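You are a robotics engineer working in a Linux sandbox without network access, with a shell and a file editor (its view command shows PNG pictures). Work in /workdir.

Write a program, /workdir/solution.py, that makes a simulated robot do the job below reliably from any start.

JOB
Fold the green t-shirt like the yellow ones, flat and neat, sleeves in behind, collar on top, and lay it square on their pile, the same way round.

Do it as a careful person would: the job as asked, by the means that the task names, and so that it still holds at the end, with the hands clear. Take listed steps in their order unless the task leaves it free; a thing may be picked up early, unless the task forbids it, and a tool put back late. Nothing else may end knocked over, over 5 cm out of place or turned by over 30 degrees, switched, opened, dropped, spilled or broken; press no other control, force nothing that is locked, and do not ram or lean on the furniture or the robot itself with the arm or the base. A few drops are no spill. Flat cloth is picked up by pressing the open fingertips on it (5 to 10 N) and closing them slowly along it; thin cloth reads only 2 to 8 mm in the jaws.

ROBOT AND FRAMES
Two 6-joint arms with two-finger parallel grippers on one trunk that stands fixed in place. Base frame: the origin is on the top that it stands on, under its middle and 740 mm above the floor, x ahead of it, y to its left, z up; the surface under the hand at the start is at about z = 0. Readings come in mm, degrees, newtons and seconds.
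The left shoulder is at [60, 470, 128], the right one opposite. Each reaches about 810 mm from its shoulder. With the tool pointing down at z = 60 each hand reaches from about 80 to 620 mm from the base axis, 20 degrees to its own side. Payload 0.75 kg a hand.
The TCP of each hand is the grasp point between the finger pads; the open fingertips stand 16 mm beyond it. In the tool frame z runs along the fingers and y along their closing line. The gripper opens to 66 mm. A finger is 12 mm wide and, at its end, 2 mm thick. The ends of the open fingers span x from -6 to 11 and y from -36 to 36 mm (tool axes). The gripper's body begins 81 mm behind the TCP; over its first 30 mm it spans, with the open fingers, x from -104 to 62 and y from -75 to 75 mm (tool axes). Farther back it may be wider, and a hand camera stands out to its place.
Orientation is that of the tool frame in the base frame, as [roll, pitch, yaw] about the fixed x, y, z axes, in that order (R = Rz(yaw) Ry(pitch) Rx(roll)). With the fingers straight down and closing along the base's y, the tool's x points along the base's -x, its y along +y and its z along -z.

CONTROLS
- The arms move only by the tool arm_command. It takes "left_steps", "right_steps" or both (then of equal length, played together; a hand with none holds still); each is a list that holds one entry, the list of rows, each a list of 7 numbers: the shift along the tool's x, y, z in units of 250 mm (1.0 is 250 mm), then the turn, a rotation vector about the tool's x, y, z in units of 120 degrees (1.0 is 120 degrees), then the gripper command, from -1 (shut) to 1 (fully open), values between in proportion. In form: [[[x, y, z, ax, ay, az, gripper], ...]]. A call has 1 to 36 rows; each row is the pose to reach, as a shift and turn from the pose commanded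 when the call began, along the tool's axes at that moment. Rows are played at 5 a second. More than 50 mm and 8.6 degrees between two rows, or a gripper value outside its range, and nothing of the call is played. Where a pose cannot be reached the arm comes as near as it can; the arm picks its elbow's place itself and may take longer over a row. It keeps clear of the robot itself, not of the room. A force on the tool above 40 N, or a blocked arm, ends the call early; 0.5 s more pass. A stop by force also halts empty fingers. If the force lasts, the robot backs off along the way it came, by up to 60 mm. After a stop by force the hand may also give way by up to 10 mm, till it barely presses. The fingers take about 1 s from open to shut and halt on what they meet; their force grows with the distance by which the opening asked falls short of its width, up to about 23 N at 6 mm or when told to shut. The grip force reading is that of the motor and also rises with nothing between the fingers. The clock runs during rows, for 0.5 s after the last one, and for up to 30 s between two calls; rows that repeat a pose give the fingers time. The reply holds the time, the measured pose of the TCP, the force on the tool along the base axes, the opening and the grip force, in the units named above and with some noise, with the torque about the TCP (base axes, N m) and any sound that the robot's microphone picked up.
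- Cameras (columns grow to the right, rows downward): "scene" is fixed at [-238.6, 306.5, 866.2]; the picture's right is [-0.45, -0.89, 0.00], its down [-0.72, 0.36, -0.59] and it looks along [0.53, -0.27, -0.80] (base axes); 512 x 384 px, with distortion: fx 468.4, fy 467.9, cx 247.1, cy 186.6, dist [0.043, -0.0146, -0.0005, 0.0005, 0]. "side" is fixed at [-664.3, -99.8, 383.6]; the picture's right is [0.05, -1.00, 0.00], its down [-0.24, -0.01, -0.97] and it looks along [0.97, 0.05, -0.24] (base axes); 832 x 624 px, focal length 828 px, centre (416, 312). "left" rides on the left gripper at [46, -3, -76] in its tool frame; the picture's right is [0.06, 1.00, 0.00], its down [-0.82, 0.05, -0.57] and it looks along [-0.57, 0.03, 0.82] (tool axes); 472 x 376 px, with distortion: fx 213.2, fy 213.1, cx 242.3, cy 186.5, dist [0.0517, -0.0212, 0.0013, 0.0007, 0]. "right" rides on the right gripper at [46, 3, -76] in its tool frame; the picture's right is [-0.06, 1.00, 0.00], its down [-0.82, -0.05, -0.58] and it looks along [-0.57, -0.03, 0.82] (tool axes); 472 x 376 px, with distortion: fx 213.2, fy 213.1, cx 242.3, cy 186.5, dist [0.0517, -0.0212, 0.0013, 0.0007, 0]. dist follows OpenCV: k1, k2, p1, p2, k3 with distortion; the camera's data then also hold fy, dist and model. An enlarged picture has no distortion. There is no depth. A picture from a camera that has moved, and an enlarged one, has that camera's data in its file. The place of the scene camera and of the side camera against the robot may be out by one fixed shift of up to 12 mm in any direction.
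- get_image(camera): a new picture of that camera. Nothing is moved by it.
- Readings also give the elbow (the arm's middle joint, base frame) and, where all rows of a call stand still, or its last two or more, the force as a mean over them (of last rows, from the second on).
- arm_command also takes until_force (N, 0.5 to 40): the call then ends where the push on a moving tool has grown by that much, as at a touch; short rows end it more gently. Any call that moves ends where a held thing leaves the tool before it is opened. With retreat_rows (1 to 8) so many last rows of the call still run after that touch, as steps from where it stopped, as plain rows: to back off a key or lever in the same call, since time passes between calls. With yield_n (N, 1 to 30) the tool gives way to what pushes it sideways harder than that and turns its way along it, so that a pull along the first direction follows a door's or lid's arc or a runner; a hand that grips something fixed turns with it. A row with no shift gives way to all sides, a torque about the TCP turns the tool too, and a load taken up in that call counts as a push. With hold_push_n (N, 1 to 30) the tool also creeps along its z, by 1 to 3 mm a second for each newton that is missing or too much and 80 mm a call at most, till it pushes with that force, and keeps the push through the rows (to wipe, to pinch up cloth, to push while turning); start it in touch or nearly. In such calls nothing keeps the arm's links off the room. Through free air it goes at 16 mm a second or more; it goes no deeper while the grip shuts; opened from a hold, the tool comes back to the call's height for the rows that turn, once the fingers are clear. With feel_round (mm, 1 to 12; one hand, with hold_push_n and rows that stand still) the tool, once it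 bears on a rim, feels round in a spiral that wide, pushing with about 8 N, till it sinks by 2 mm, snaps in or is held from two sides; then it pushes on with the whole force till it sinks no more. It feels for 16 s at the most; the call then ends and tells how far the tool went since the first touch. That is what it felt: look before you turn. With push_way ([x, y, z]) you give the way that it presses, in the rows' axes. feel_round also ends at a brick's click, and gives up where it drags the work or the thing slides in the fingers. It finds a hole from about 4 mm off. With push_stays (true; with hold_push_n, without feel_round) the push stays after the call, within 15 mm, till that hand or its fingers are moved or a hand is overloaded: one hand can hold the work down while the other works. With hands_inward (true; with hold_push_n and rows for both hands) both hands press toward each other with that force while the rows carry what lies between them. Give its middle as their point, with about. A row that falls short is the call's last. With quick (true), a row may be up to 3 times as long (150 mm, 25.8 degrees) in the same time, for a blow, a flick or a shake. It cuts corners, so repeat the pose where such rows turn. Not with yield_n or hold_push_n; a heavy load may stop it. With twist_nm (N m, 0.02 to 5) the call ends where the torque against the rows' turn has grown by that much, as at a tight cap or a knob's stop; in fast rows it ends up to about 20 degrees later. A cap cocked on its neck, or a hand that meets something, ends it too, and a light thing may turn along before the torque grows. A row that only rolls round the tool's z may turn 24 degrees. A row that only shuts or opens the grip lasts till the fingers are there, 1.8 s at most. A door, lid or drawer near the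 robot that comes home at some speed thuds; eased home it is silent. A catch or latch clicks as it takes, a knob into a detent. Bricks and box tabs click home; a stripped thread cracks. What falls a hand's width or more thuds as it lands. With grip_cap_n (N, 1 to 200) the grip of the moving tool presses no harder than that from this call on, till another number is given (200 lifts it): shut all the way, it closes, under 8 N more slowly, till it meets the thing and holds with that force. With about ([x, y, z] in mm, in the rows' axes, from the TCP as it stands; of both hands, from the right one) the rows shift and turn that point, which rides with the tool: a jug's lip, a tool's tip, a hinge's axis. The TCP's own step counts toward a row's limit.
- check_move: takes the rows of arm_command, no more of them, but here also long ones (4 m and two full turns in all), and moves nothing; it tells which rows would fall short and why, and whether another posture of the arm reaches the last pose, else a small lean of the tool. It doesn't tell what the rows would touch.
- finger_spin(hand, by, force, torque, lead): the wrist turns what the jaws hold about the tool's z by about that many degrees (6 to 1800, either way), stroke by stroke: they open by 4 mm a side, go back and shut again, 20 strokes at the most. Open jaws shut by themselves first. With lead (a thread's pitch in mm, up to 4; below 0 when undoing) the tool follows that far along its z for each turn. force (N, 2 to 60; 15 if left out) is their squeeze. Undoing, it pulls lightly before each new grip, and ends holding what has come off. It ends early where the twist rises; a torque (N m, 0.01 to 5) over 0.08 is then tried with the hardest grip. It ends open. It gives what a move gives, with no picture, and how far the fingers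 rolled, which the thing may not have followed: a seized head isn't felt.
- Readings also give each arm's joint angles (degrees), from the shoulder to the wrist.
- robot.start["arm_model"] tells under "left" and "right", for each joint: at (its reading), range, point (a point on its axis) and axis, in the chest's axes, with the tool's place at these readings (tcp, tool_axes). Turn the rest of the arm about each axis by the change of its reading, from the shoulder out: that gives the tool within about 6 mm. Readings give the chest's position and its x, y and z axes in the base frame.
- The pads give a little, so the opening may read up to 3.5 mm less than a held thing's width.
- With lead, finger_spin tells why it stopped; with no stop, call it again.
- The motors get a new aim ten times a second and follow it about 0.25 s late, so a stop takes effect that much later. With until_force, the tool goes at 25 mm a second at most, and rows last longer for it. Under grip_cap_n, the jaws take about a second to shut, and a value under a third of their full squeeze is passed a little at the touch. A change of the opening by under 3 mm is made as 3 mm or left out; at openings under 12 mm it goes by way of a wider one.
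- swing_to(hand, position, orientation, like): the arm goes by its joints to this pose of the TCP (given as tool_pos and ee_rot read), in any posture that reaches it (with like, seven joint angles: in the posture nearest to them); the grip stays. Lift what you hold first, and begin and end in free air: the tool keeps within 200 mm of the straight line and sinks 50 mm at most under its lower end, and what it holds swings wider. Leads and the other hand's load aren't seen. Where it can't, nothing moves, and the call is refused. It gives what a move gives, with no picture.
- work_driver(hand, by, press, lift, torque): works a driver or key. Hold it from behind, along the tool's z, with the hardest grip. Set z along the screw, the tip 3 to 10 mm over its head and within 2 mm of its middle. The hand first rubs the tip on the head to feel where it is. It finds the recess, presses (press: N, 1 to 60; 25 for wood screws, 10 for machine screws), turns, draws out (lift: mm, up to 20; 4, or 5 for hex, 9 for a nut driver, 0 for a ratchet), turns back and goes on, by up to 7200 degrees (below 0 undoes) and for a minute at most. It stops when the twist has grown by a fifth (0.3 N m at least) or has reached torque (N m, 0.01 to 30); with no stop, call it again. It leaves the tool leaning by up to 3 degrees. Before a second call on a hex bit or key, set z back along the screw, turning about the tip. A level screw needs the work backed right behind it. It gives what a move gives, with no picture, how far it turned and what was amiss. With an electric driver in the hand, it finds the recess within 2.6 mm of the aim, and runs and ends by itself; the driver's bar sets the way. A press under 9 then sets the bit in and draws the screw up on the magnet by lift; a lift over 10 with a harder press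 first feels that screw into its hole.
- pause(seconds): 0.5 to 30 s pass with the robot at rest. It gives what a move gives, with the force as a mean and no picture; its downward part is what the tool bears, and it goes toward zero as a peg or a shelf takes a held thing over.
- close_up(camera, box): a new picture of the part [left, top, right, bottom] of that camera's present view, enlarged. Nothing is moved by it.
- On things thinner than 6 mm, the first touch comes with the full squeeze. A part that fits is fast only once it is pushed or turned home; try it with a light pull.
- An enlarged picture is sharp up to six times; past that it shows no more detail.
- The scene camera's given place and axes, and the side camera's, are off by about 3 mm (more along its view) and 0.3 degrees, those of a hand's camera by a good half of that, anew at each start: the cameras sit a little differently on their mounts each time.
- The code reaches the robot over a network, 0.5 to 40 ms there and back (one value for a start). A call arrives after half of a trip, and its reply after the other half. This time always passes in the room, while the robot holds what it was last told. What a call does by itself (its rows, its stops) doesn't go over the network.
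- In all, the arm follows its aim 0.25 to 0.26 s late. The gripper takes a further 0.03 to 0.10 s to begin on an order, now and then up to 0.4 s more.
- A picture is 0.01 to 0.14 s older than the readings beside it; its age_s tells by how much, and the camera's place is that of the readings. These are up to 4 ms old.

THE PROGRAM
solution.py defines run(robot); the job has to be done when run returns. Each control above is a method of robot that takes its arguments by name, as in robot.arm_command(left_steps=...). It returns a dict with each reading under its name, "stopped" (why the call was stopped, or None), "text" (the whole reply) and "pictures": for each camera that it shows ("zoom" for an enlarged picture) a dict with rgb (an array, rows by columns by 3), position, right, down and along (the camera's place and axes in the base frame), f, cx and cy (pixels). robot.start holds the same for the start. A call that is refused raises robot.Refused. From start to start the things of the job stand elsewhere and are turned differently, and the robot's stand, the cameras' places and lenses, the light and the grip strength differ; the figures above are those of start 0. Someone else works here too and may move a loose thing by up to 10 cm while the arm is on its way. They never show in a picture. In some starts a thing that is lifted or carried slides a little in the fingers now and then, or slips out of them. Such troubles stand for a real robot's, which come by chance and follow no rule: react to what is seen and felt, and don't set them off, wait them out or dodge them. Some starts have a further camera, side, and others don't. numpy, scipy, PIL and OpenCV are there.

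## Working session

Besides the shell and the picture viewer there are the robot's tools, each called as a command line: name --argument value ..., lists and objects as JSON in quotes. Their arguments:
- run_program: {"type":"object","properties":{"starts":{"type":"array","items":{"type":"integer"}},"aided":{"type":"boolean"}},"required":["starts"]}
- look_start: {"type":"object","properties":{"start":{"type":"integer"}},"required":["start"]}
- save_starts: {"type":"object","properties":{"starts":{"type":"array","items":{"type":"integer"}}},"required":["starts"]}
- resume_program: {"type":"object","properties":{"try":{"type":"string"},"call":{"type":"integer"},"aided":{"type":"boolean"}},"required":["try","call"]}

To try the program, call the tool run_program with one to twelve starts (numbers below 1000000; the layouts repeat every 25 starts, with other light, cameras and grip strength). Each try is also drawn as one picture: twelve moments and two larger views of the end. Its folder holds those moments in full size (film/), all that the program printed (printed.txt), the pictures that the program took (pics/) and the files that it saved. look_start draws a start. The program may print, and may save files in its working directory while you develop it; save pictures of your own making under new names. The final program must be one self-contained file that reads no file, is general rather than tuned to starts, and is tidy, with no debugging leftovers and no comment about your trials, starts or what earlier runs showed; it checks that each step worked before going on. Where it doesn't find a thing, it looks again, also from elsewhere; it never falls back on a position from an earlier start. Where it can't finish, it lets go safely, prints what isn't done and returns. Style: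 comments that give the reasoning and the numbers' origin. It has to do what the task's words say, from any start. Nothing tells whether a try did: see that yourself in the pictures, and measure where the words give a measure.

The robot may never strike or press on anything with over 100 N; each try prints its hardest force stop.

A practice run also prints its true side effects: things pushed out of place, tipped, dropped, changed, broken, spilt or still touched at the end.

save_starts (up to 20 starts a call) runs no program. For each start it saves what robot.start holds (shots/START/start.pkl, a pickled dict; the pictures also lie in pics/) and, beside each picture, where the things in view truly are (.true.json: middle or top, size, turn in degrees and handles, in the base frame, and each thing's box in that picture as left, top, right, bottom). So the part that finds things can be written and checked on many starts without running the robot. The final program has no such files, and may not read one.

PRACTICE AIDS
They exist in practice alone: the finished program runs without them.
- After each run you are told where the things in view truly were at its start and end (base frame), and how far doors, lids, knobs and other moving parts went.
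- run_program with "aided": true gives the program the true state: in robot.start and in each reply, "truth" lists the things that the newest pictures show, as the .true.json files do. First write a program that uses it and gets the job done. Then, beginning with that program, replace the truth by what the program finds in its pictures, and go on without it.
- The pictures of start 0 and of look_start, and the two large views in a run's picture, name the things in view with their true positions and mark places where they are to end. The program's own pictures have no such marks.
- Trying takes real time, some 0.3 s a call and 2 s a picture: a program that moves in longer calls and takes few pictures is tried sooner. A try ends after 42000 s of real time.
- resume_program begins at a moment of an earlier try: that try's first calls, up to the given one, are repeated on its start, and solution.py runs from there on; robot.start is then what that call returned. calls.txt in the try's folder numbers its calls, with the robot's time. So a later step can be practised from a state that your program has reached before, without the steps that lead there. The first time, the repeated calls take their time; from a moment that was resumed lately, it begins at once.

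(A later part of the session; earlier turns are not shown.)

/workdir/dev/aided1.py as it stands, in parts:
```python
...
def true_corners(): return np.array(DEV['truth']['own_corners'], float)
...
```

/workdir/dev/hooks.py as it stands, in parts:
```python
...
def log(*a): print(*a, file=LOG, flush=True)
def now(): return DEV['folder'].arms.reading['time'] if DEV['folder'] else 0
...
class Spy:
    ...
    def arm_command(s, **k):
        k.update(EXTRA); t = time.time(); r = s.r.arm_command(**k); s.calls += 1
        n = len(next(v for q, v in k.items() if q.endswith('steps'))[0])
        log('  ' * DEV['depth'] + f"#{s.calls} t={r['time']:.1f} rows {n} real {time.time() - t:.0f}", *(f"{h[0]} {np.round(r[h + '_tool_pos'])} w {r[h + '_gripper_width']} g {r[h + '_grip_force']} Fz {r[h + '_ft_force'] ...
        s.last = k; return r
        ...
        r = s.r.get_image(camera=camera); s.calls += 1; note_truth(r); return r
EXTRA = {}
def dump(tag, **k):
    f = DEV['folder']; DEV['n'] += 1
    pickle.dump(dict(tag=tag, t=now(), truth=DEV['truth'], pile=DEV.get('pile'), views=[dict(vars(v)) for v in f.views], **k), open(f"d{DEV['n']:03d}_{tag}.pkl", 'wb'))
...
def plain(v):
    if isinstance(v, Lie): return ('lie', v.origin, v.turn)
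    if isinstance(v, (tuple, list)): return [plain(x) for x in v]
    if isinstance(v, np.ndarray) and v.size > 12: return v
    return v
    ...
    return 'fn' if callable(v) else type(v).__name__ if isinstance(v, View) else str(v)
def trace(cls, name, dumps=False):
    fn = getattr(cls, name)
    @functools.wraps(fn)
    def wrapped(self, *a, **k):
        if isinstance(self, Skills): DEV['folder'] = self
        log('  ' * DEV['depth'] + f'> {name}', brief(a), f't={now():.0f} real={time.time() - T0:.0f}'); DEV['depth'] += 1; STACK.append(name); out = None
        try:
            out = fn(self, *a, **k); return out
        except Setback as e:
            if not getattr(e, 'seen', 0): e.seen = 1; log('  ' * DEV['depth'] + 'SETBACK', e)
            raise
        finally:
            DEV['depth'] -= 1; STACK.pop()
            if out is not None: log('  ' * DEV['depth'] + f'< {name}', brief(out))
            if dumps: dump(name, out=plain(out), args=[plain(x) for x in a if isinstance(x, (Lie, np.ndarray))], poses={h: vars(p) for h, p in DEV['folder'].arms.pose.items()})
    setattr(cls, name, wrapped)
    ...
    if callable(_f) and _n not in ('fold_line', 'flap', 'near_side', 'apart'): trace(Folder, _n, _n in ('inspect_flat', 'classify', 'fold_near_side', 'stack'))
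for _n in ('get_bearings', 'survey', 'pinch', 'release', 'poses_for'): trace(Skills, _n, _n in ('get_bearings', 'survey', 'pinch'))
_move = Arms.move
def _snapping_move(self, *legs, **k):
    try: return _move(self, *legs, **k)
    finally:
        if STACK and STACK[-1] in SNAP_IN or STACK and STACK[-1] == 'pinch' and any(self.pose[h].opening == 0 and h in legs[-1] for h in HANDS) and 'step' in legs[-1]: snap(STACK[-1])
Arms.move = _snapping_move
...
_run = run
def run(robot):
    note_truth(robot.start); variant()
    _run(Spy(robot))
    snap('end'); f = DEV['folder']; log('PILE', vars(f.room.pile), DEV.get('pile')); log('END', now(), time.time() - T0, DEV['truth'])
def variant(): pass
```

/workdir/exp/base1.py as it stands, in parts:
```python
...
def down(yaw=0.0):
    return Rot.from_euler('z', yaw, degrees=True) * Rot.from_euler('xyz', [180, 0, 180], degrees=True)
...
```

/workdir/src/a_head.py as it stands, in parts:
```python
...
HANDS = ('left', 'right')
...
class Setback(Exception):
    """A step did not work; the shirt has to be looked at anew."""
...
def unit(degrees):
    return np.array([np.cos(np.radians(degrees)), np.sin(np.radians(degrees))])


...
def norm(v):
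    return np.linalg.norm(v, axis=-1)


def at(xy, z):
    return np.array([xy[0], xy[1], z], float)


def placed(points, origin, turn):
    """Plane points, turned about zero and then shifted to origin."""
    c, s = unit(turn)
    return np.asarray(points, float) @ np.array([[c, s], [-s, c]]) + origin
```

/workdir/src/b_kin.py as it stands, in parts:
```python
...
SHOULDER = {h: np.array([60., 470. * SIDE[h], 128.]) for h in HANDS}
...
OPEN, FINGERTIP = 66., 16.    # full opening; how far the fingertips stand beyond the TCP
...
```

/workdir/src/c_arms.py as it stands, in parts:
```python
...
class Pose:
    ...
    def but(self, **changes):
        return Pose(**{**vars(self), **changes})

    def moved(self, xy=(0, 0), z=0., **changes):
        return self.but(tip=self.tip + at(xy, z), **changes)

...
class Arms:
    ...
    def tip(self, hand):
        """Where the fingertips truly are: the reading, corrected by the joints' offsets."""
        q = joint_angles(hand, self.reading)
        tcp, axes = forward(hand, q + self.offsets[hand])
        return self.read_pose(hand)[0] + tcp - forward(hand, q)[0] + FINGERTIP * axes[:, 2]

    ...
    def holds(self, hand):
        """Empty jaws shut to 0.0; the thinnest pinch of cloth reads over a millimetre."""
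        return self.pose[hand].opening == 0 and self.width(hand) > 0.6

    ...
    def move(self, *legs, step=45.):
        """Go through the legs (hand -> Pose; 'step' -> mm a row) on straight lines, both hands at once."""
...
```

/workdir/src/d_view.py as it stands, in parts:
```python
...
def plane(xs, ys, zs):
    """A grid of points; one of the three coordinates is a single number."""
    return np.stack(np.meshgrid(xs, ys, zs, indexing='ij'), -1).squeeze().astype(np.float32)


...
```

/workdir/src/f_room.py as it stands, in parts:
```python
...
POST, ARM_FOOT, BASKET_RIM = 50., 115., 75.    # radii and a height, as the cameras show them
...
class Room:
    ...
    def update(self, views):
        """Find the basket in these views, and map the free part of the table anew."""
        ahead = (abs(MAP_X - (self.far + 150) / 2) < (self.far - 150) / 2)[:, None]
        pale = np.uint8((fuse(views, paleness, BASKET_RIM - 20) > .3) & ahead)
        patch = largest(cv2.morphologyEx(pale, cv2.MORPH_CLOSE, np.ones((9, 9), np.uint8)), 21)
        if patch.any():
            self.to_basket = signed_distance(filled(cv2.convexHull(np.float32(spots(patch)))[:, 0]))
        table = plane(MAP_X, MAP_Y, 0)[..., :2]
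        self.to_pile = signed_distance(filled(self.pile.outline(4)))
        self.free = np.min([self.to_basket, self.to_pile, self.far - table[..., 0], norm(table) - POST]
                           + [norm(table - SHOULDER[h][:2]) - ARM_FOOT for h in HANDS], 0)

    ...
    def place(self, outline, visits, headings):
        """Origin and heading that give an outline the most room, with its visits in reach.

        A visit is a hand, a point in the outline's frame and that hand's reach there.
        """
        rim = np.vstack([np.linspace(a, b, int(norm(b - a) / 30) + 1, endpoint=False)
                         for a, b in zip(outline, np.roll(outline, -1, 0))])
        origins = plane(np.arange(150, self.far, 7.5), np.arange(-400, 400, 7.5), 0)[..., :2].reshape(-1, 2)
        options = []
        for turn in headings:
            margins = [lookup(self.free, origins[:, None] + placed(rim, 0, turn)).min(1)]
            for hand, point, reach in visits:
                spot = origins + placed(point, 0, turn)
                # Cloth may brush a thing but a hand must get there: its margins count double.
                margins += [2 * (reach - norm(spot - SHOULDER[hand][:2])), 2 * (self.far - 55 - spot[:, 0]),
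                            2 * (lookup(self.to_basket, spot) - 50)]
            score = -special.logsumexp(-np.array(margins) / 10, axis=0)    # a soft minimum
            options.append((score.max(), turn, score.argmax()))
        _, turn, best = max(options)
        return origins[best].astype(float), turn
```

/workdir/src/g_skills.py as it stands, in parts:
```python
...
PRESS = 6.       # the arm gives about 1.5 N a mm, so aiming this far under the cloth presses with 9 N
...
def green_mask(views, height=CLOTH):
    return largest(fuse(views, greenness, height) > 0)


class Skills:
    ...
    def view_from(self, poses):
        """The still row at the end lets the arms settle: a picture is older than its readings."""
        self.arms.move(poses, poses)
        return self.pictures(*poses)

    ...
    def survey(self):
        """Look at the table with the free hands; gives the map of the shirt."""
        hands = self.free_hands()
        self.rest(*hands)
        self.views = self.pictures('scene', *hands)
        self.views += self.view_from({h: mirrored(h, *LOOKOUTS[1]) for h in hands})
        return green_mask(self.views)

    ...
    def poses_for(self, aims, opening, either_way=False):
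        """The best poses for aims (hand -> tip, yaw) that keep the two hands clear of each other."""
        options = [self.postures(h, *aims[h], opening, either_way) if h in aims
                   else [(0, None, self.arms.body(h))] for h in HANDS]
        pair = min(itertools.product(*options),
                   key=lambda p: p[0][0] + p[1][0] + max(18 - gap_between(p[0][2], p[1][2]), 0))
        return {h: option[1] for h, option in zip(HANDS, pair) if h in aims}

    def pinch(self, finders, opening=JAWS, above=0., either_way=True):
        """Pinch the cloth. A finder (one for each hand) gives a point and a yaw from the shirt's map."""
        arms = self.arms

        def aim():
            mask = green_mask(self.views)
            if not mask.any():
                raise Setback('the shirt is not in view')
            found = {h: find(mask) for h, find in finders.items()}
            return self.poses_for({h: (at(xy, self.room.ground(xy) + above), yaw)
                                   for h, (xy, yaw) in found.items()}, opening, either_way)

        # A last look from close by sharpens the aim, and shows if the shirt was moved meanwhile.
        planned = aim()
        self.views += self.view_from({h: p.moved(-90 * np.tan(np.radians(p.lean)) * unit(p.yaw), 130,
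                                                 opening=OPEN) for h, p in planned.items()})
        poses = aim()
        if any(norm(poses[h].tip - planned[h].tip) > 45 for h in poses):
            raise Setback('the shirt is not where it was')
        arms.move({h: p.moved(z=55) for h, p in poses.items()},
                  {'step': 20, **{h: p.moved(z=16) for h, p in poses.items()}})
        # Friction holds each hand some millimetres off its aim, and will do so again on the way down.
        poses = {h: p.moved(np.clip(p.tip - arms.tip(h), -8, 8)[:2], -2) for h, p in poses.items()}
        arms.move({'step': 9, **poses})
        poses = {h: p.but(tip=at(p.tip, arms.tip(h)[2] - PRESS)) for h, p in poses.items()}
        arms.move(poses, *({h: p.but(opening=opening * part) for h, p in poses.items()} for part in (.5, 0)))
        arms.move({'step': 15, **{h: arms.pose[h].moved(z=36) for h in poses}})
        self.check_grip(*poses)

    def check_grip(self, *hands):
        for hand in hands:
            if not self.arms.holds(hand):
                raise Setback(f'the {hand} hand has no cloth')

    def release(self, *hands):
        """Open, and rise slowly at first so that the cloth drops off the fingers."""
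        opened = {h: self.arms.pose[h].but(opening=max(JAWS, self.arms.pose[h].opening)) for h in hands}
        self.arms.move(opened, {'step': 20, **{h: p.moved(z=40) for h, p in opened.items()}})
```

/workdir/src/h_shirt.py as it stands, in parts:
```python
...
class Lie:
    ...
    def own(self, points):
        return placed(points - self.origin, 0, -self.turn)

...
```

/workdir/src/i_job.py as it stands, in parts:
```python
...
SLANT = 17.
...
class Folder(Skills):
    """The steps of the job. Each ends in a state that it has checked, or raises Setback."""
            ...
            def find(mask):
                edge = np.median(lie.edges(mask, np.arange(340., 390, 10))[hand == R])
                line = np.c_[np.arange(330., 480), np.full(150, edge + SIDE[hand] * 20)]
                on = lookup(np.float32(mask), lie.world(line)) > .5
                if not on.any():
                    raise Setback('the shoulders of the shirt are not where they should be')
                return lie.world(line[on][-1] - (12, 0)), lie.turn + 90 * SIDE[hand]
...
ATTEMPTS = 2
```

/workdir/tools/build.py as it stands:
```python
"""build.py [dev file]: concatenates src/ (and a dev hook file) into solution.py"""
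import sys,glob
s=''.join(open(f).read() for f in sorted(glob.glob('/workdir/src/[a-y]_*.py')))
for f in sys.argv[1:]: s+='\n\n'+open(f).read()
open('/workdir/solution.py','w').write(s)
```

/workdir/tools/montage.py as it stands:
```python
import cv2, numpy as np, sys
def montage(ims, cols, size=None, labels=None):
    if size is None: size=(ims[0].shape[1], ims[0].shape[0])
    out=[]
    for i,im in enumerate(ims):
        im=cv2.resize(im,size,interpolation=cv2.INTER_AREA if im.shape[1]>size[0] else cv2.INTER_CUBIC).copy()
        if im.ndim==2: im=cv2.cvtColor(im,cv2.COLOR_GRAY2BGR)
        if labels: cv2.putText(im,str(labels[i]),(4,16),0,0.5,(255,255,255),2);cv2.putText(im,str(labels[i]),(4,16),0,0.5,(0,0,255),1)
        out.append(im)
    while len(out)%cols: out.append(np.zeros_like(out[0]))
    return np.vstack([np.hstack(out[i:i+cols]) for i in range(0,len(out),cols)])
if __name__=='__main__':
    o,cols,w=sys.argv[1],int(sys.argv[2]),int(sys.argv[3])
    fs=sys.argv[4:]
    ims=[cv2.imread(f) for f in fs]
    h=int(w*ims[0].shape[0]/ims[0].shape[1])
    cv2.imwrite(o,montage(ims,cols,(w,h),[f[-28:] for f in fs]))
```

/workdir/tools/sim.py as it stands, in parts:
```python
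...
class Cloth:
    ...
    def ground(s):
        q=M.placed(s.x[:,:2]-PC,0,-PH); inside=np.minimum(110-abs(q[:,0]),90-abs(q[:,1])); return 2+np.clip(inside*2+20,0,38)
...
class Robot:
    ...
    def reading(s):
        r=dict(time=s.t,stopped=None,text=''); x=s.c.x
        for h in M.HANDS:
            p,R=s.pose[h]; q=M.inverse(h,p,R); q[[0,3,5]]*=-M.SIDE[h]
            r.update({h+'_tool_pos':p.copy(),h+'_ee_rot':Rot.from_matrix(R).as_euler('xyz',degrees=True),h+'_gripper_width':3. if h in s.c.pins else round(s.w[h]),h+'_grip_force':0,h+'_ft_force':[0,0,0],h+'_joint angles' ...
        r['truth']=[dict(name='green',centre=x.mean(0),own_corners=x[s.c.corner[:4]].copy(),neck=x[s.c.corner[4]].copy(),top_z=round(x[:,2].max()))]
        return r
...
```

View /workdir/view/places.png

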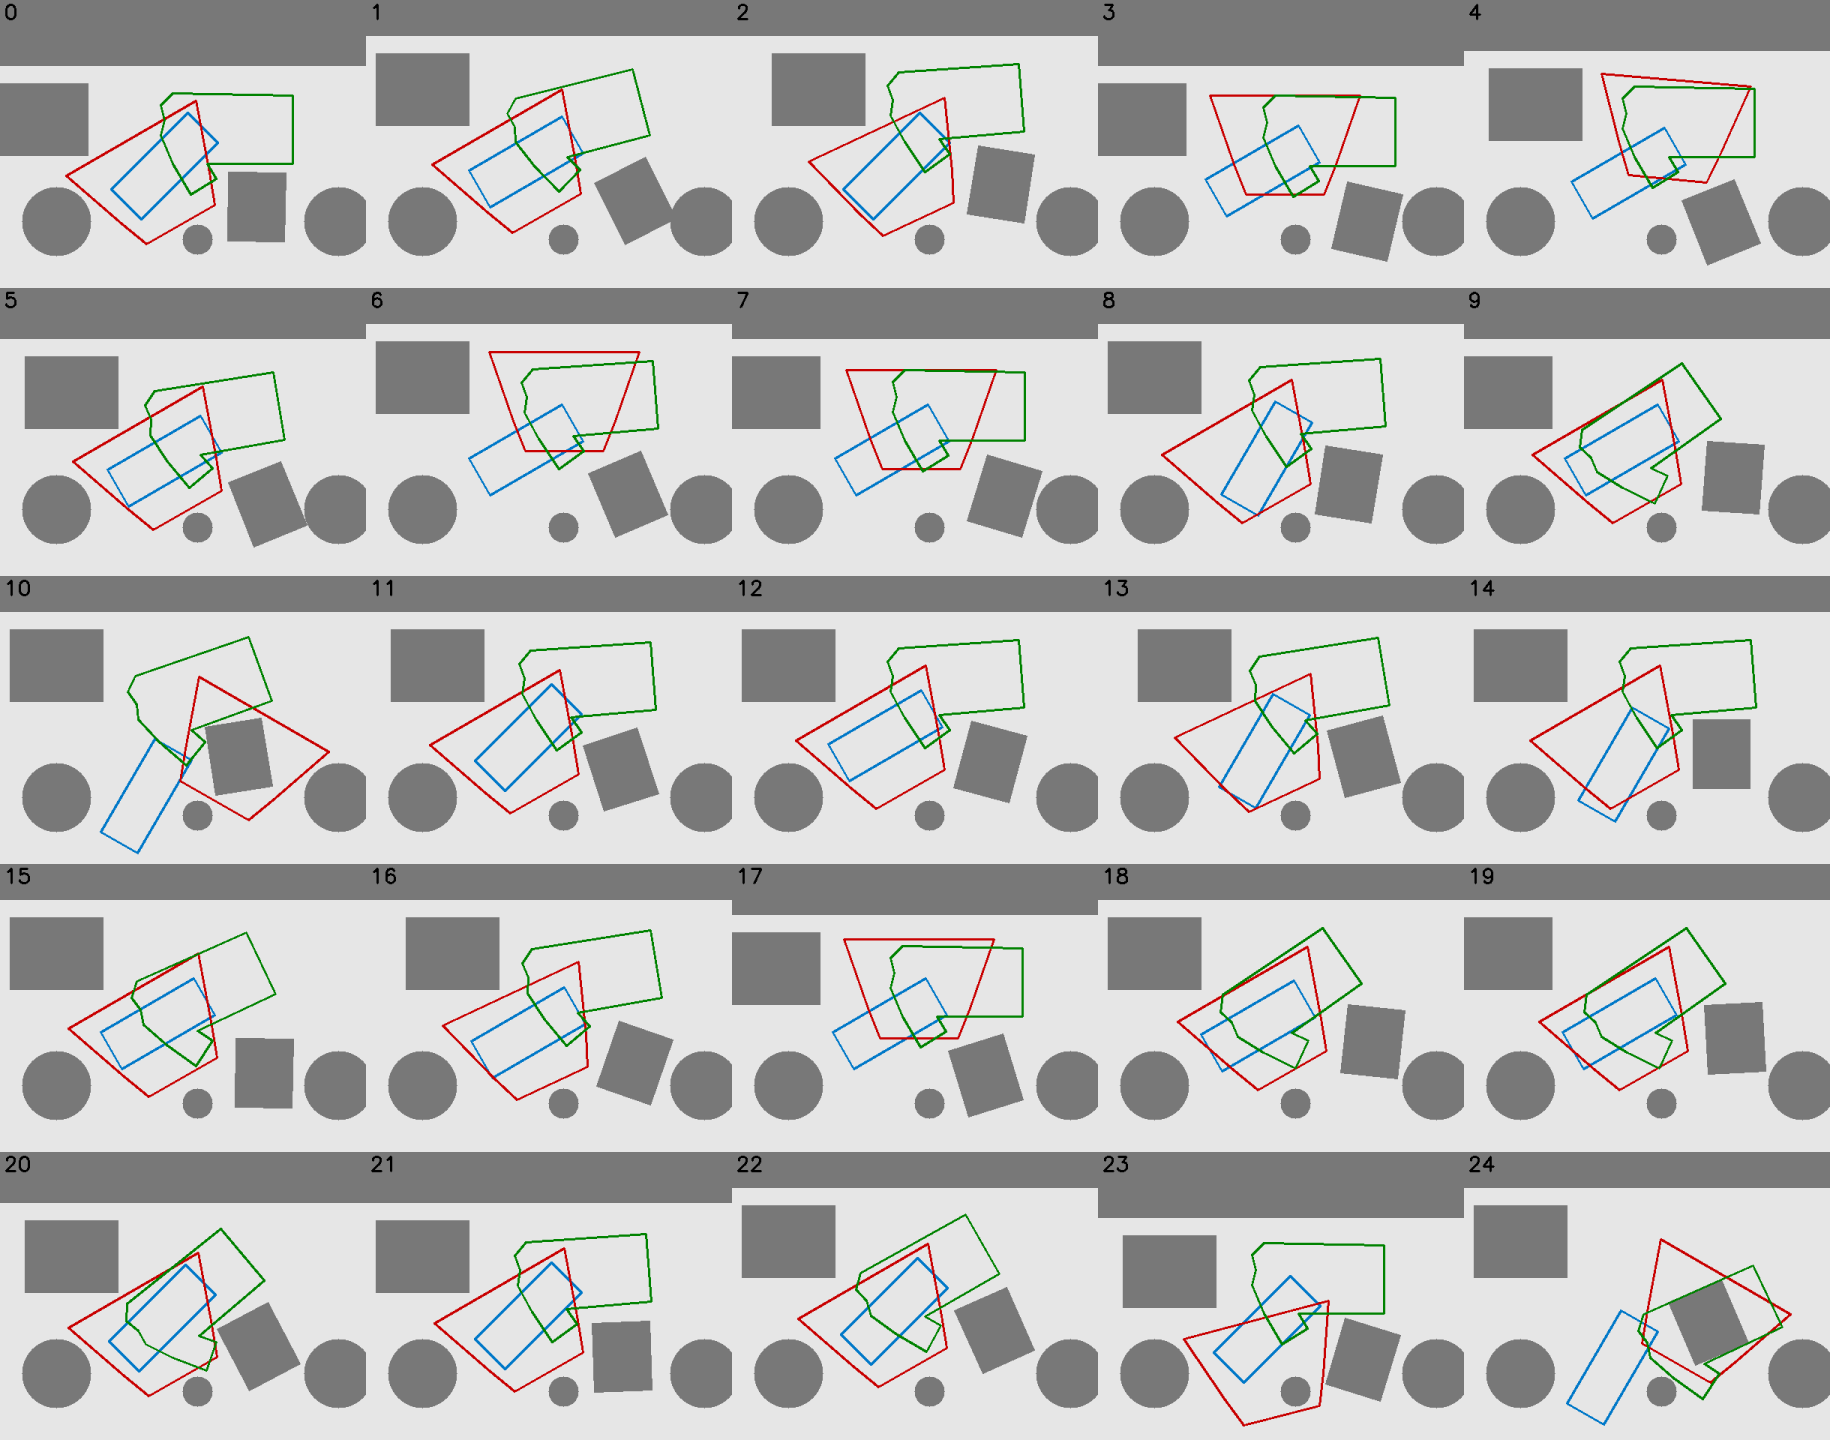

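```bash
cd /workdir; python3 - <<'EOF'
p='src/f_room.py'; s=open(p).read()
s=s.replace('''        origins = plane(''','''        cover = np.vstack([rim] + [rim.mean(0) + part * (rim[::2] - rim.mean(0)) for part in (.25, .6)])
        origins = plane(''')
s=s.replace("origins[:, None] + placed(rim, 0, turn)","origins[:, None] + placed(cover, 0, turn)")
s=s.replace('''        self.free = np.min([self.to_basket, self.to_pile, self.far - table[..., 0], norm(table) - POST]
                           + [norm(table - SHOULDER[h][:2]) - ARM_FOOT for h in HANDS], 0)''','''        # Behind the robot's post the table may end.
        self.free = np.min([self.to_basket, self.to_pile, self.far - table[..., 0], table[..., 0] + POST,
                            norm(table) - POST] + [norm(table - SHOULDER[h][:2]) - ARM_FOOT for h in HANDS], 0)''')
open(p,'w').write(s)
EOF
python3 tools/build.py dev/hooks.py dev/aided1.py; time python3 tools/places.py
```

```text
0 far 580.0 pile [ 108. -197.] 135 free 96 reach 51 | 30 free 19 reach 32 | 90 free 29 reach 61
1 far 680.0 pile [ 128. -239.] 120 free 102 reach 52 | 30 free 48 reach 30 | 105 free 64 reach 37
2 far 680.0 pile [ 184. -238.] 135 free 96 reach 51 | 25 free 26 reach 49 | 95 free 32 reach 21
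3 far 580.0 pile [  60. -239.] 120 free 99 reach 53 | 0 free 54 reach 37 | 90 free 54 reach 55
4 far 630.0 pile [  58. -198.] 120 free 96 reach 57 | -5 free 27 reach 26 | 90 free 76 reach 47
5 far 630.0 pile [  78. -233.] 120 free 96 reach 57 | 30 free 18 reach 55 | 100 free 69 reach 45
6 far 680.0 pile [ 111. -215.] 120 free 102 reach 52 | 0 free 47 reach 25 | 95 free 67 reach 39
7 far 630.0 pile [ 105. -251.] 120 free 102 reach 52 | 0 free 64 reach 36 | 90 free 49 reach 34
8 far 680.0 pile [ 144. -177.] 150 free 79 reach 43 | 30 free 31 reach 26 | 95 free 46 reach 23
9 far 630.0 pile [ 166. -239.] 120 free 93 reach 59 | 30 free 40 reach 40 | 125 free 34 reach 25
10 far 680.0 pile [ 197. -137.] 90 free 42 reach 48 | 30 free 14 reach 11 | 110 free 6 reach 5
11 far 680.0 pile [ 153. -191.] 135 free 80 reach 45 | 30 free 29 reach 26 | 95 free 39 reach 22
12 far 680.0 pile [ 179. -202.] 120 free 86 reach 50 | 30 free 43 reach 24 | 95 free 29 reach 21
13 far 680.0 pile [ 196. -228.] 150 free 78 reach 43 | 25 free 26 reach 49 | 100 free 31 reach 35
14 far 680.0 pile [ 205. -200.] 120 free 68 reach 54 | 30 free 48 reach 30 | 95 free 19 reach 21
15 far 680.0 pile [ 101. -222.] 120 free 99 reach 55 | 30 free 52 reach 35 | 115 free 77 reach 42
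16 far 680.0 pile [ 134. -237.] 120 free 97 reach 57 | 25 free 26 reach 49 | 100 free 51 reach 53
17 far 630.0 pile [  94. -188.] 120 free 98 reach 55 | 0 free 29 reach 23 | 90 free 57 reach 39
18 far 680.0 pile [ 206. -258.] 120 free 102 reach 52 | 30 free 51 reach 46 | 125 free 30 reach 23
19 far 680.0 pile [ 217. -245.] 120 free 92 reach 57 | 30 free 60 reach 36 | 125 free 18 reach 18
20 far 630.0 pile [ 150. -204.] 135 free 87 reach 53 | 30 free 14 reach 39 | 130 free 21 reach 48
21 far 630.0 pile [ 116. -195.] 135 free 94 reach 49 | 30 free 29 reach 40 | 95 free 51 reach 32
22 far 680.0 pile [ 204. -217.] 135 free 71 reach 42 | 30 free 42 reach 34 | 120 free 29 reach 29
23 far 580.0 pile [ 106. -224.] 135 free 90 reach 53 | 30 free -4 reach 36 | 90 free 16 reach 40
24 far 680.0 pile [ 230. -156.] 90 free 42 reach 48 | 30 free 11 reach 12 | 115 free 4 reach 8
real	0m44.873s
user	0m41.967s
sys	0m3.190s
```

```bash
cd /workdir; python3 - <<'EOF'
p='src/g_skills.py'; s=open(p).read()
a=s.index('    def pinch(self, finders'); b=s.index('    def check_grip(')
s=s[:a]+'''    def pinch(self, finders, opening=None, above=0., either_way=True):
        """Pinch the cloth. A finder (one for each hand) gives a point and a yaw from the shirt's map."""
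        opening = opening or JAWS

        def aim(views):
            mask = green_mask(views)
            if not mask.any():
                raise Setback('the shirt is not in view')
            found = {h: find(mask) for h, find in finders.items()}
            return self.poses_for({h: (at(xy, self.room.ground(xy) + above), yaw)
                                   for h, (xy, yaw) in found.items()}, opening, either_way)

        for harder in (0, 2, 4):
            # A last look from close by sharpens the aim, and shows if the shirt was moved meanwhile.
            planned = aim(self.views)
            close = self.view_from({h: p.moved(-90 * np.tan(np.radians(p.lean)) * unit(p.yaw), 130,
                                               opening=OPEN) for h, p in planned.items()})
            poses = aim(self.views + close)
            if any(norm(poses[h].tip - planned[h].tip) > 45 for h in poses):
                self.survey()
                continue
            self.nip(poses, PRESS + harder)
            finders = {h: find for h, find in finders.items() if not self.arms.holds(h)}
            if not finders:
                self.views += close
                return
            self.release(*finders)
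            self.survey()
        raise Setback('the cloth could not be pinched')

    def nip(self, poses, press):
        """Press the open fingertips on the cloth, shut them along it and lift it a little."""
        arms = self.arms
        arms.move({h: p.moved(z=55) for h, p in poses.items()},
                  {'step': 20, **{h: p.moved(z=16) for h, p in poses.items()}})
        # Friction holds each hand some millimetres off its aim, and will do so again on the way down.
        poses = {h: p.moved(np.clip(p.tip - arms.tip(h), -8, 8)[:2], -2) for h, p in poses.items()}
        arms.move({'step': 9, **poses})
        poses = {h: p.but(tip=at(p.tip, arms.tip(h)[2] - press)) for h, p in poses.items()}
        arms.move(poses, *({h: p.but(opening=p.opening * part) for h, p in poses.items()} for part in (.5, 0)))
        arms.move({'step': 15, **{h: arms.pose[h].moved(z=36) for h in poses}})

'''+s[b:]
open(p,'w').write(s)
p='dev/hooks.py'; s=open(p).read()
s=s.replace("k.update(EXTRA); t = time.time();","if time.time() - T0 > CAP: raise TimeUp\n        k.update(EXTRA); t = time.time();")
s=s.replace("EXTRA = {}\n","EXTRA = {}; CAP = 8000\nclass TimeUp(Exception): pass\n")
s=s.replace('''        log('  ' * DEV['depth'] + f'> {name}',''','''        if name in STAGES: save_state(name, a)
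        log('  ' * DEV['depth'] + f'> {name}',''')
s=s.replace('''def trace(cls''','''STAGES = {'take_far_corners', 'take_one_side', 'lay_taut', 'spread', 'lay_flat', 'inspect_flat', 'fold_near_side', 'stack'}
def save_state(name, args):
    f = DEV['folder']; A = f.arms
    if not hasattr(f, 'robot'): return
    room = dict(vars(f.room)); room['pile'] = dict(vars(f.room.pile))
    pickle.dump(dict(stage=name, t=now(), args=plain(args), errors=f.errors, room=room, views=[dict(vars(v)) for v in f.views], commanded=A.commanded, offsets=A.offsets,
                     pose={h: vars(p) for h, p in A.pose.items()}, reading={k: v for k, v in A.reading.items() if k != 'pictures'}), open(f'state{f.robot.calls:03d}_{name}.pkl', 'wb'))
def trace(cls''')
s=s.replace("for _n in ('get_bearings', 'survey', 'pinch', 'release', 'poses_for')","for _n in ('get_bearings', 'survey', 'pinch', 'nip', 'release', 'poses_for')")
s=s.replace("STACK[-1] == 'pinch' and any","STACK[-1] == 'nip' and any")
s=s.replace('''    _run(Spy(robot))
''','''    try: _run(Spy(robot))
    except TimeUp: log('TIME UP')
''')
open(p,'w').write(s)
open('dev/var1.py','w').write('''def variant():
    global JAWS, SLANT, ATTEMPTS
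    i = [100, 101, 102, 103, 104, 105, 106, 107, 109, 115, 116, 121].index(START) if START >= 100 else 0
    JAWS = (40, 28, 34)[i % 3]; SLANT = (17, 6)[i % 2]; flips = [i in (1, 3, 8, 10)]; ATTEMPTS = 2
    def lies_well(self, lie, misses):
        log('FLAT', np.round(lie.own(true_corners()[:, :2])).tolist(), np.round(lie.own(np.array(DEV['truth']['neck'][:2]))))
        return not (flips and flips.pop())
    Folder.lies_well = lies_well
    log('VARIANT', JAWS, SLANT, flips)
''')
EOF
python3 tools/build.py dev/hooks.py dev/aided1.py dev/var1.py; time (for s in 1 6; do echo $s; done | OMP_NUM_THREADS=1 xargs -P2 -I{} sh -c 'python3 tools/sim.py {} 1 2>&1 | tail -4 | sed "s/^/{}: /"'); grep -v '#\|SNAP\|poses_for' /tmp/sim/1_start6/log.txt | cut -c1-150 | head -90
```

```text
6: 6 1 robot s 180 real 83 extent on pile [-118.  -96.] [124. 123.] neck [105.  18.] hems [[15.0, 16.0], [-18.0, -94.0]]
1: Setback: the way of a hand is not free
1: 1 1 robot s 247 real 115 extent on pile [-109.  -74.] [140. 151.] neck [ 94. -21.] hems [[50.0, 79.0], [-6.0, 91.0]]
VARIANT 40 17 [False]
> get_bearings () t=0 real=2
> take_far_corners () t=17 real=13
  > survey () t=17 real=13
  < survey area 18425
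  > pinch ({left:fn},66.0) t=20 real=14
    > nip ({left:P([148. 180.  18.],y-73,l0)},6.0) t=22 real=15
  > trail () t=27 real=16
    > hang () t=32 real=19
    < hang 225.0
  < trail (225.0,[330.   5.],120)
  > release (left) t=38 real=22
  > survey () t=40 real=23
  < survey area 24788
  > pinch ({left:fn}) t=43 real=25
    > nip ({left:P([330.  70.   0.],y-52,l0)},6.0) t=45 real=26
  > trail () t=50 real=27
    > hang () t=55 real=29
    < hang 366.0
  < trail (366.0,[330.   5.],120)
  > release (left) t=61 real=32
  > survey () t=62 real=33
  < survey area 29119
  > pinch ({left:fn}) t=66 real=34
    > nip ({left:P([301.  44.   0.],y-79,l0)},6.0) t=68 real=35
  > trail () t=73 real=36
    > hang () t=78 real=39
    < hang 499.0
  < trail (499.0,[330.   5.],120)
  > pinch ({right:fn}) t=82 real=40
    > nip ({right:P([354. 103.   0.],y107,l20)},6.0) t=84 real=42
> take_one_side () t=89 real=45
  > lay_taut () t=89 real=45
    > landing ({left:[585. 240.],right:[ 585. -245.]},15) t=89 real=46
    < landing {left:P([585. 240.  15.],y-112,l0),right:P([ 585. -245.   15.],y55,l0)}
    > carry ({left:P([200. 240. 385.],y-112,l0),right:P([ 200. -245.  385.],y55,l0)}) t=89 real=46
  < lay_taut Lie([585.  -2.],0.0)
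HELD 3 5 1 16
  > release (left) t=97 real=50
  > survey () t=99 real=51
  < survey area 68469
  > classify (Lie([585.  -2.],0.0),area 68469) t=102 real=54
  < classify (77.5,147.5)
NEAR right (array([414., -46.]), -162.51269434956876) [[-148.0, -120.0], [-6.0, -248.0], [-190.0, -47.0], [-10.0, 185.0]]
  > pinch ({left:fn}) t=102 real=54
    > nip ({left:P([413. -46.   0.],y-3,l20)},6.0) t=105 real=57
> spread () t=111 real=60
  > lay_flat () t=111 real=60
    > landing ({left:[534.  41.],right:[ 562. -284.]},60) t=111 real=61
    < landing {left:P([534.  41.  60.],y-38,l20),right:P([ 562. -284.   60.],y20,l0)}
    > carry ({left:P([201. 154. 479.],y-38,l0),right:P([ 130. -180.  479.],y20,l0)}) t=111 real=61
    > turn_over (Lie([ 472. -302.],95.0),-1,[[  0. -84.]
 [400. -91.]],((0.1,0.9),(-0.6,0.6)),0) t=118 real=65
      > landing ({left:[415.  35.],right:[ 532. -285.]},16.0,0) t=118 real=65
      < landing {left:P([415.  35.  16.],y-38,l0),right:P([ 532. -285.   16.],y20,l0)}
      > release (left,right) t=122 real=66
  < lay_flat Lie([ 472. -302.],95.0)
  > inspect_flat (Lie([ 472. -302.],95.0)) t=123 real=67
    > survey () t=123 real=67
    < survey area 87606
  < inspect_flat (Lie([ 524. -294.],105.9),abs50/90/max [ 3. 32. 63.])
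FLAT [[-2.0, 139.0], [22.0, -3.0], [372.0, 26.0], [373.0, 212.0]] [377. -19.]
< spread Lie([ 524. -294.],105.9)
> fold_near_side (Lie([ 524. -294.],105.9)) t=130 real=68
  > pinch ({left:fn,right:fn}) t=130 real=68
    > nip ({left:P([235.  -5.   0.],y-18,l0),right:P([ 399. -319.    0.],y62,l0)},6.0) t=132 real=69
  > turn_over (Lie([ 524. -294.],105.9),1,[[  0.  84.]
 [400.  91.]],((0.6,0.6),(0,0.8),(-0.6,0.6)),0) t=137 real=70
    > landing ({left:[457.  42.],right:[ 463. -299.]},16.0,0) t=137 real=70
    < landing {left:P([457.  42.  16.],y-18,l0),right:P([ 463. -299.   16.],y62,l0)}
    > release (left,right) t=141 real=72
  > survey () t=142 real=72
  < survey area 56319
< fold_near_side Lie([ 517. -296.],106.3)
> stack (Lie([ 517. -296.],106.3)) t=147 real=74
  > find_pile () t=147 real=74
  > pinch ({left:fn,right:fn}) t=152 real=74
    > nip ({left:P([472.  60.   0.],y-134,l0),right:P([369.  45.   0.],y16,l40)},6.0) t=155 real=75
  > landing ({left:[ 172. -132.],right:[ 213. -228.]},65.0,96.8) t=160 real=76
  < landing {left:P([ 172. -132.   65.],y-37,l30),right:P([ 213. -228.   65.],y113,l30)}
  > carry ({left:P([ 202. -120.  475.],y-37,l30),right:P([ 243. -216.  475.],y113,l30)}) t=163 real=77
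  > release (left,right) t=174 real=82
> survey () t=176 real=83
< survey area 29856
PILE {'top': np.float64(37.0), 'heading': 23.051301956176758, 'middle': array([ 111., -215.]), 'length': np.float64(221.75395733487366), 'width': np.f
END 179.9999999999988 84.95541453361511 {'name': 'green', 'centre': array([ 109., -226.,   52.]), 'own_corners': array([[ 119., -195.,   40.],
       [ 131., -308.,   31.],
       [ 188., -131.,   39.],
       [ 170., -247.,   40.]]), 'neck': array([ 200., -157.,   36.]), 'top_z': 102}
real	1m59.899s
user	3m21.337s
sys	0m1.928s
```

run_program --starts '[100,101,102,103,104,105,106,107,109,115,116,121]' --aided true

```text
start 100: the program ran to its end; ended at 261 s after 238 calls; force stops 0; side effects: school tee is still touched; picture: runs/009_start100/film.png
truly, at the start (base frame, mm): green t-shirt middle [41.0, 243.0, 22.0], its own corners (two of the hem, then the upper outer ends) [[71.0, 196.0, 3.0], [35.0, 246.0, 2.0], [98.0, 284.0, 1.0], [-67.0, 184.0, 2.0]], the middle of its top edge [0.0, 284.0, 2.0], 22% lying open; shallow washing basket middle [400.0, 520.0, 35.0], turned -90.0 degrees; folded yellow t-shirt middle [108.0, -197.0, 31.0], turned -91.0 degrees; folded yellow t-shirt middle [106.0, -195.0, 10.0], turned -94.0 degrees
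truly, at the end (base frame, mm): green t-shirt middle [265.0, 149.0, 76.0], its own corners (two of the hem, then the upper outer ends) [[319.0, 116.0, 2.0], [283.0, 39.0, 8.0], [215.0, 188.0, 152.0], [355.0, 45.0, 27.0]], the middle of its top edge [268.0, 244.0, 125.0], 19% lying open; shallow washing basket middle [411.0, 527.0, 35.0], turned -88.0 degrees; folded yellow t-shirt middle [108.0, -197.0, 31.0], turned -91.0 degrees
Setback: the shoulders of the shirt are not where they should be

start 101: the program ran to its end; ended at 217 s after 183 calls; force stops 0; side effects: none; picture: runs/009_start101/film.png
truly, at the start (base frame, mm): green t-shirt middle [191.0, 145.0, 22.0], its own corners (two of the hem, then the upper outer ends) [[216.0, 95.0, 3.0], [185.0, 149.0, 2.0], [252.0, 180.0, 1.0], [78.0, 97.0, 2.0]], the middle of its top edge [155.0, 190.0, 2.0], 22% lying open; shallow washing basket middle [500.0, 470.0, 35.0], turned -90.0 degrees; folded yellow t-shirt middle [128.0, -239.0, 31.0], turned -63.0 degrees
truly, at the end (base frame, mm): green t-shirt middle [497.0, -73.0, 9.0], its own corners (two of the hem, then the upper outer ends) [[274.0, -104.0, 2.0], [410.0, 149.0, 10.0], [668.0, -27.0, 14.0], [532.0, -284.0, 4.0]], the middle of its top edge [530.0, -139.0, 24.0], 65% lying open; shallow washing basket middle [500.0, 470.0, 35.0], turned -90.0 degrees; folded yellow t-shirt middle [128.0, -239.0, 31.0], turned -63.0 degrees; folded yellow t-shirt middle [125.0, -240.0, 10.0], turned -65.0 degrees
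Setback: a corner of the shirt is not where it should be
Setback: right hand holds no corner

start 102: the program ran to its end; ended at 257 s after 235 calls; force stops 0; side effects: school tee is still touched; picture: runs/009_start102/film.png
truly, at the start (base frame, mm): green t-shirt middle [202.0, 30.0, 22.0], its own corners (two of the hem, then the upper outer ends) [[226.0, -20.0, 3.0], [196.0, 34.0, 2.0], [264.0, 63.0, 1.0], [88.0, -16.0, 2.0]], the middle of its top edge [167.0, 75.0, 2.0], 22% lying open; shallow washing basket middle [500.0, 370.0, 35.0], turned -90.0 degrees; folded yellow t-shirt middle [184.0, -238.0, 31.0], turned -99.0 degrees; folded yellow t-shirt middle [182.0, -240.0, 10.0], turned -102.0 degrees
truly, at the end (base frame, mm): green t-shirt middle [227.0, 88.0, 35.0], its own corners (two of the hem, then the upper outer ends) [[281.0, 2.0, 20.0], [233.0, 83.0, 65.0], [282.0, 191.0, 1.0], [227.0, 25.0, 1.0]], the middle of its top edge [344.0, 154.0, 3.0], 18% lying open; folded yellow t-shirt middle [182.0, -240.0, 10.0], turned -102.0 degrees; folded yellow t-shirt middle [184.0, -238.0, 31.0], turned -99.0 degrees; shallow washing basket middle [500.0, 370.0, 35.0], turned -90.0 degrees
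Setback: the shoulders of the shirt are not where they should be
Setback: the cloth could not be pinched

start 103: the program ran to its end; ended at 226 s after 197 calls; force stops 0; side effects: school tee is still touched; picture: runs/009_start103/film.png
truly, at the start (base frame, mm): green t-shirt middle [2.0, 219.0, 22.0], its own corners (two of the hem, then the upper outer ends) [[33.0, 173.0, 3.0], [-5.0, 222.0, 2.0], [58.0, 262.0, 1.0], [-105.0, 157.0, 2.0]], the middle of its top edge [-40.0, 259.0, 2.0], 22% lying open; shallow washing basket middle [400.0, 520.0, 35.0], turned -90.0 degrees; folded yellow t-shirt middle [60.0, -239.0, 31.0], turned -103.0 degrees
truly, at the end (base frame, mm): green t-shirt middle [386.0, -109.0, 8.0], its own corners (two of the hem, then the upper outer ends) [[412.0, -328.0, 5.0], [356.0, -324.0, 2.0], [179.0, -60.0, 3.0], [342.0, 4.0, 9.0]], the middle of its top edge [388.0, 71.0, 2.0], 55% lying open; folded yellow t-shirt middle [60.0, -239.0, 31.0], turned -103.0 degrees; folded yellow t-shirt middle [59.0, -238.0, 10.0], turned -105.0 degrees
Setback: the right hand cannot reach [391. 234.   0.]

start 104: the program ran to its end; ended at 240 s after 205 calls; force stops 0; side effects: school tee is still touched; picture: runs/009_start104/film.png
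truly, at the start (base frame, mm): green t-shirt middle [171.0, 125.0, 22.0], its own corners (two of the hem, then the upper outer ends) [[184.0, 71.0, 3.0], [166.0, 130.0, 2.0], [238.0, 145.0, 1.0], [50.0, 104.0, 2.0]], the middle of its top edge [146.0, 176.0, 2.0], 22% lying open; shallow washing basket middle [450.0, 420.0, 35.0], turned -90.0 degrees
truly, at the end (base frame, mm): green t-shirt middle [257.0, 140.0, 71.0], its own corners (two of the hem, then the upper outer ends) [[212.0, 210.0, 283.0], [196.0, 109.0, 94.0], [420.0, 22.0, 11.0], [280.0, 224.0, 9.0]], the middle of its top edge [261.0, 13.0, 1.0], 30% lying open; folded yellow t-shirt middle [58.0, -198.0, 31.0], turned -68.0 degrees; folded yellow t-shirt middle [56.0, -194.0, 10.0], turned -71.0 degrees; shallow washing basket middle [450.0, 420.0, 35.0], turned -90.0 degrees
Setback: stopped in row 15 (right hand): the held thing left the tool; the commanded pose is now the measured one

start 105: the program ran to its end; ended at 204 s after 194 calls; force stops 0; side effects: none; picture: runs/009_start105/film.png
truly, at the start (base frame, mm): green t-shirt middle [165.0, 165.0, 22.0], its own corners (two of the hem, then the upper outer ends) [[184.0, 112.0, 3.0], [160.0, 169.0, 2.0], [230.0, 191.0, 1.0], [47.0, 132.0, 2.0]], the middle of its top edge [135.0, 214.0, 2.0], 22% lying open; shallow washing basket middle [450.0, 420.0, 35.0], turned -90.0 degrees; folded yellow t-shirt middle [78.0, -233.0, 31.0], turned -68.0 degrees; folded yellow t-shirt middle [75.0, -231.0, 10.0], turned -70.0 degrees
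truly, at the end (base frame, mm): green t-shirt middle [374.0, -39.0, 11.0], its own corners (two of the hem, then the upper outer ends) [[292.0, -221.0, 2.0], [477.0, -245.0, 10.0], [315.0, 64.0, 7.0], [205.0, -1.0, 8.0]], the middle of its top edge [368.0, 103.0, 2.0], 49% lying open; shallow washing basket middle [450.0, 420.0, 35.0], turned -90.0 degrees; folded yellow t-shirt middle [78.0, -233.0, 31.0], turned -68.0 degrees
Setback: the cloth could not be pinched
Setback: a corner of the shirt is not where it should be

start 106: the program ran to its end; ended at 296 s after 268 calls; force stops 0; side effects: none; picture: runs/009_start106/film.png
truly, at the start (base frame, mm): green t-shirt middle [141.0, 182.0, 22.0], its own corners (two of the hem, then the upper outer ends) [[167.0, 133.0, 3.0], [135.0, 186.0, 2.0], [202.0, 218.0, 1.0], [28.0, 133.0, 2.0]], the middle of its top edge [104.0, 226.0, 2.0], 22% lying open; shallow washing basket middle [500.0, 470.0, 35.0], turned -90.0 degrees; folded yellow t-shirt middle [111.0, -215.0, 31.0], turned -67.0 degrees; folded yellow t-shirt middle [108.0, -213.0, 10.0], turned -70.0 degrees
truly, at the end (base frame, mm): green t-shirt middle [217.0, 175.0, 22.0], its own corners (two of the hem, then the upper outer ends) [[262.0, 46.0, 2.0], [271.0, 46.0, 28.0], [185.0, 220.0, 43.0], [259.0, 35.0, 49.0]], the middle of its top edge [189.0, 273.0, 14.0], 23% lying open; shallow washing basket middle [500.0, 470.0, 35.0], turned -90.0 degrees; folded yellow t-shirt middle [111.0, -215.0, 31.0], turned -67.0 degrees; folded yellow t-shirt middle [108.0, -213.0, 10.0], turned -70.0 degrees
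Setback: the shoulders of the shirt are not where they should be
Setback: stopped in row 5 (left hand): the held thing left the tool; the commanded pose is now the measured one

start 107: the program ran to its end; ended at 234 s after 200 calls; force stops 0; side effects: school tee is still touched; picture: runs/009_start107/film.png
truly, at the start (base frame, mm): green t-shirt middle [94.0, 193.0, 22.0], its own corners (two of the hem, then the upper outer ends) [[110.0, 140.0, 3.0], [89.0, 198.0, 2.0], [160.0, 217.0, 1.0], [-26.0, 166.0, 2.0]], the middle of its top edge [66.0, 244.0, 2.0], 22% lying open; shallow washing basket middle [450.0, 520.0, 35.0], turned -90.0 degrees; folded yellow t-shirt middle [105.0, -251.0, 31.0], turned -107.0 degrees; folded yellow t-shirt middle [103.0, -247.0, 10.0], turned -110.0 degrees
truly, at the end (base frame, mm): green t-shirt middle [405.0, -62.0, 10.0], its own corners (two of the hem, then the upper outer ends) [[467.0, -279.0, 20.0], [311.0, -243.0, 1.0], [215.0, 9.0, 3.0], [379.0, 30.0, 11.0]], the middle of its top edge [435.0, 72.0, 2.0], 51% lying open; folded yellow t-shirt middle [105.0, -251.0, 31.0], turned -107.0 degrees; folded yellow t-shirt middle [103.0, -247.0, 10.0], turned -110.0 degrees
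Setback: a corner of the shirt is not where it should be

start 109: the program ran to its end; ended at 255 s after 220 calls; force stops 0; side effects: school tee is still touched; picture: runs/009_start109/film.png
truly, at the start (base frame, mm): green t-shirt middle [164.0, 206.0, 22.0], its own corners (two of the hem, then the upper outer ends) [[165.0, 150.0, 3.0], [160.0, 212.0, 2.0], [234.0, 211.0, 1.0], [41.0, 211.0, 2.0]], the middle of its top edge [150.0, 262.0, 2.0], 22% lying open; shallow washing basket middle [450.0, 520.0, 35.0], turned -90.0 degrees; folded yellow t-shirt middle [166.0, -239.0, 31.0], turned -94.0 degrees; folded yellow t-shirt middle [164.0, -239.0, 10.0], turned -97.0 degrees
truly, at the end (base frame, mm): green t-shirt middle [161.0, -238.0, 48.0], its own corners (two of the hem, then the upper outer ends) [[174.0, -142.0, 24.0], [284.0, -306.0, 13.0], [122.0, -330.0, 46.0], [186.0, -113.0, 47.0]], the middle of its top edge [224.0, -290.0, 64.0], 35% lying open; folded yellow t-shirt middle [166.0, -239.0, 31.0], turned -94.0 degrees; folded yellow t-shirt middle [164.0, -239.0, 10.0], turned -97.0 degrees; shallow washing basket middle [450.0, 520.0, 35.0], turned -90.0 degrees

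start 115: the program ran to its end; ended at 263 s after 220 calls; force stops 0; side effects: school tee is still touched; picture: runs/009_start115/film.png
truly, at the start (base frame, mm): green t-shirt middle [143.0, 202.0, 22.0], its own corners (two of the hem, then the upper outer ends) [[184.0, 165.0, 3.0], [136.0, 203.0, 2.0], [186.0, 257.0, 1.0], [55.0, 115.0, 2.0]], the middle of its top edge [92.0, 229.0, 2.0], 21% lying open; shallow washing basket middle [500.0, 470.0, 35.0], turned -90.0 degrees; folded yellow t-shirt middle [101.0, -222.0, 31.0], turned -91.0 degrees; folded yellow t-shirt middle [99.0, -220.0, 10.0], turned -94.0 degrees
truly, at the end (base frame, mm): green t-shirt middle [330.0, 167.0, 7.0], its own corners (two of the hem, then the upper outer ends) [[238.0, -14.0, 1.0], [95.0, 209.0, 16.0], [277.0, 426.0, 20.0], [485.0, -36.0, 9.0]], the middle of its top edge [330.0, 166.0, 6.0], 65% lying open; shallow washing basket middle [500.0, 470.0, 35.0], turned -90.0 degrees; folded yellow t-shirt middle [101.0, -222.0, 31.0], turned -91.0 degrees; folded yellow t-shirt middle [99.0, -220.0, 10.0], turned -94.0 degrees
Setback: a corner of the shirt is not where it should be

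start 116: the program ran to its end; ended at 311 s after 283 calls; force stops 0; side effects: none; picture: runs/009_start116/film.png
truly, at the start (base frame, mm): green t-shirt middle [200.0, 2.0, 22.0], its own corners (two of the hem, then the upper outer ends) [[218.0, -50.0, 3.0], [195.0, 7.0, 2.0], [266.0, 28.0, 1.0], [81.0, -28.0, 2.0]], the middle of its top edge [171.0, 52.0, 2.0], 22% lying open; folded yellow t-shirt middle [134.0, -237.0, 31.0], turned -109.0 degrees; folded yellow t-shirt middle [132.0, -231.0, 10.0], turned -111.0 degrees; shallow washing basket middle [500.0, 370.0, 35.0], turned -90.0 degrees
truly, at the end (base frame, mm): green t-shirt middle [250.0, 160.0, 24.0], its own corners (two of the hem, then the upper outer ends) [[171.0, 126.0, 15.0], [366.0, 17.0, 2.0], [232.0, 22.0, 10.0], [315.0, 171.0, 1.0]], the middle of its top edge [232.0, 180.0, 2.0], 28% lying open; shallow washing basket middle [500.0, 392.0, 35.0], turned -91.0 degrees; folded yellow t-shirt middle [134.0, -237.0, 31.0], turned -109.0 degrees; folded yellow t-shirt middle [132.0, -231.0, 10.0], turned -111.0 degrees
Setback: a hand fell short of its aim
Setback: the cloth could not be pinched

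start 121: the program ran to its end; ended at 258 s after 216 calls; force stops 0; side effects: school tee is still touched; picture: runs/009_start121/film.png
truly, at the start (base frame, mm): green t-shirt middle [83.0, 192.0, 22.0], its own corners (two of the hem, then the upper outer ends) [[116.0, 147.0, 3.0], [76.0, 195.0, 2.0], [137.0, 236.0, 1.0], [-21.0, 125.0, 2.0]], the middle of its top edge [39.0, 230.0, 2.0], 22% lying open; shallow washing basket middle [450.0, 470.0, 35.0], turned -90.0 degrees; folded yellow t-shirt middle [116.0, -195.0, 31.0], turned -88.0 degrees; folded yellow t-shirt middle [114.0, -191.0, 10.0], turned -91.0 degrees
truly, at the end (base frame, mm): green t-shirt middle [47.0, 43.0, 279.0], its own corners (two of the hem, then the upper outer ends) [[130.0, -62.0, 84.0], [-33.0, 165.0, 70.0], [-94.0, 251.0, 376.0], [143.0, -178.0, 373.0]], the middle of its top edge [39.0, 36.0, 293.0], 19% lying open; folded yellow t-shirt middle [116.0, -195.0, 31.0], turned -88.0 degrees; folded yellow t-shirt middle [114.0, -191.0, 10.0], turned -91.0 degrees
Setback: a corner of the shirt is not where it should be
```

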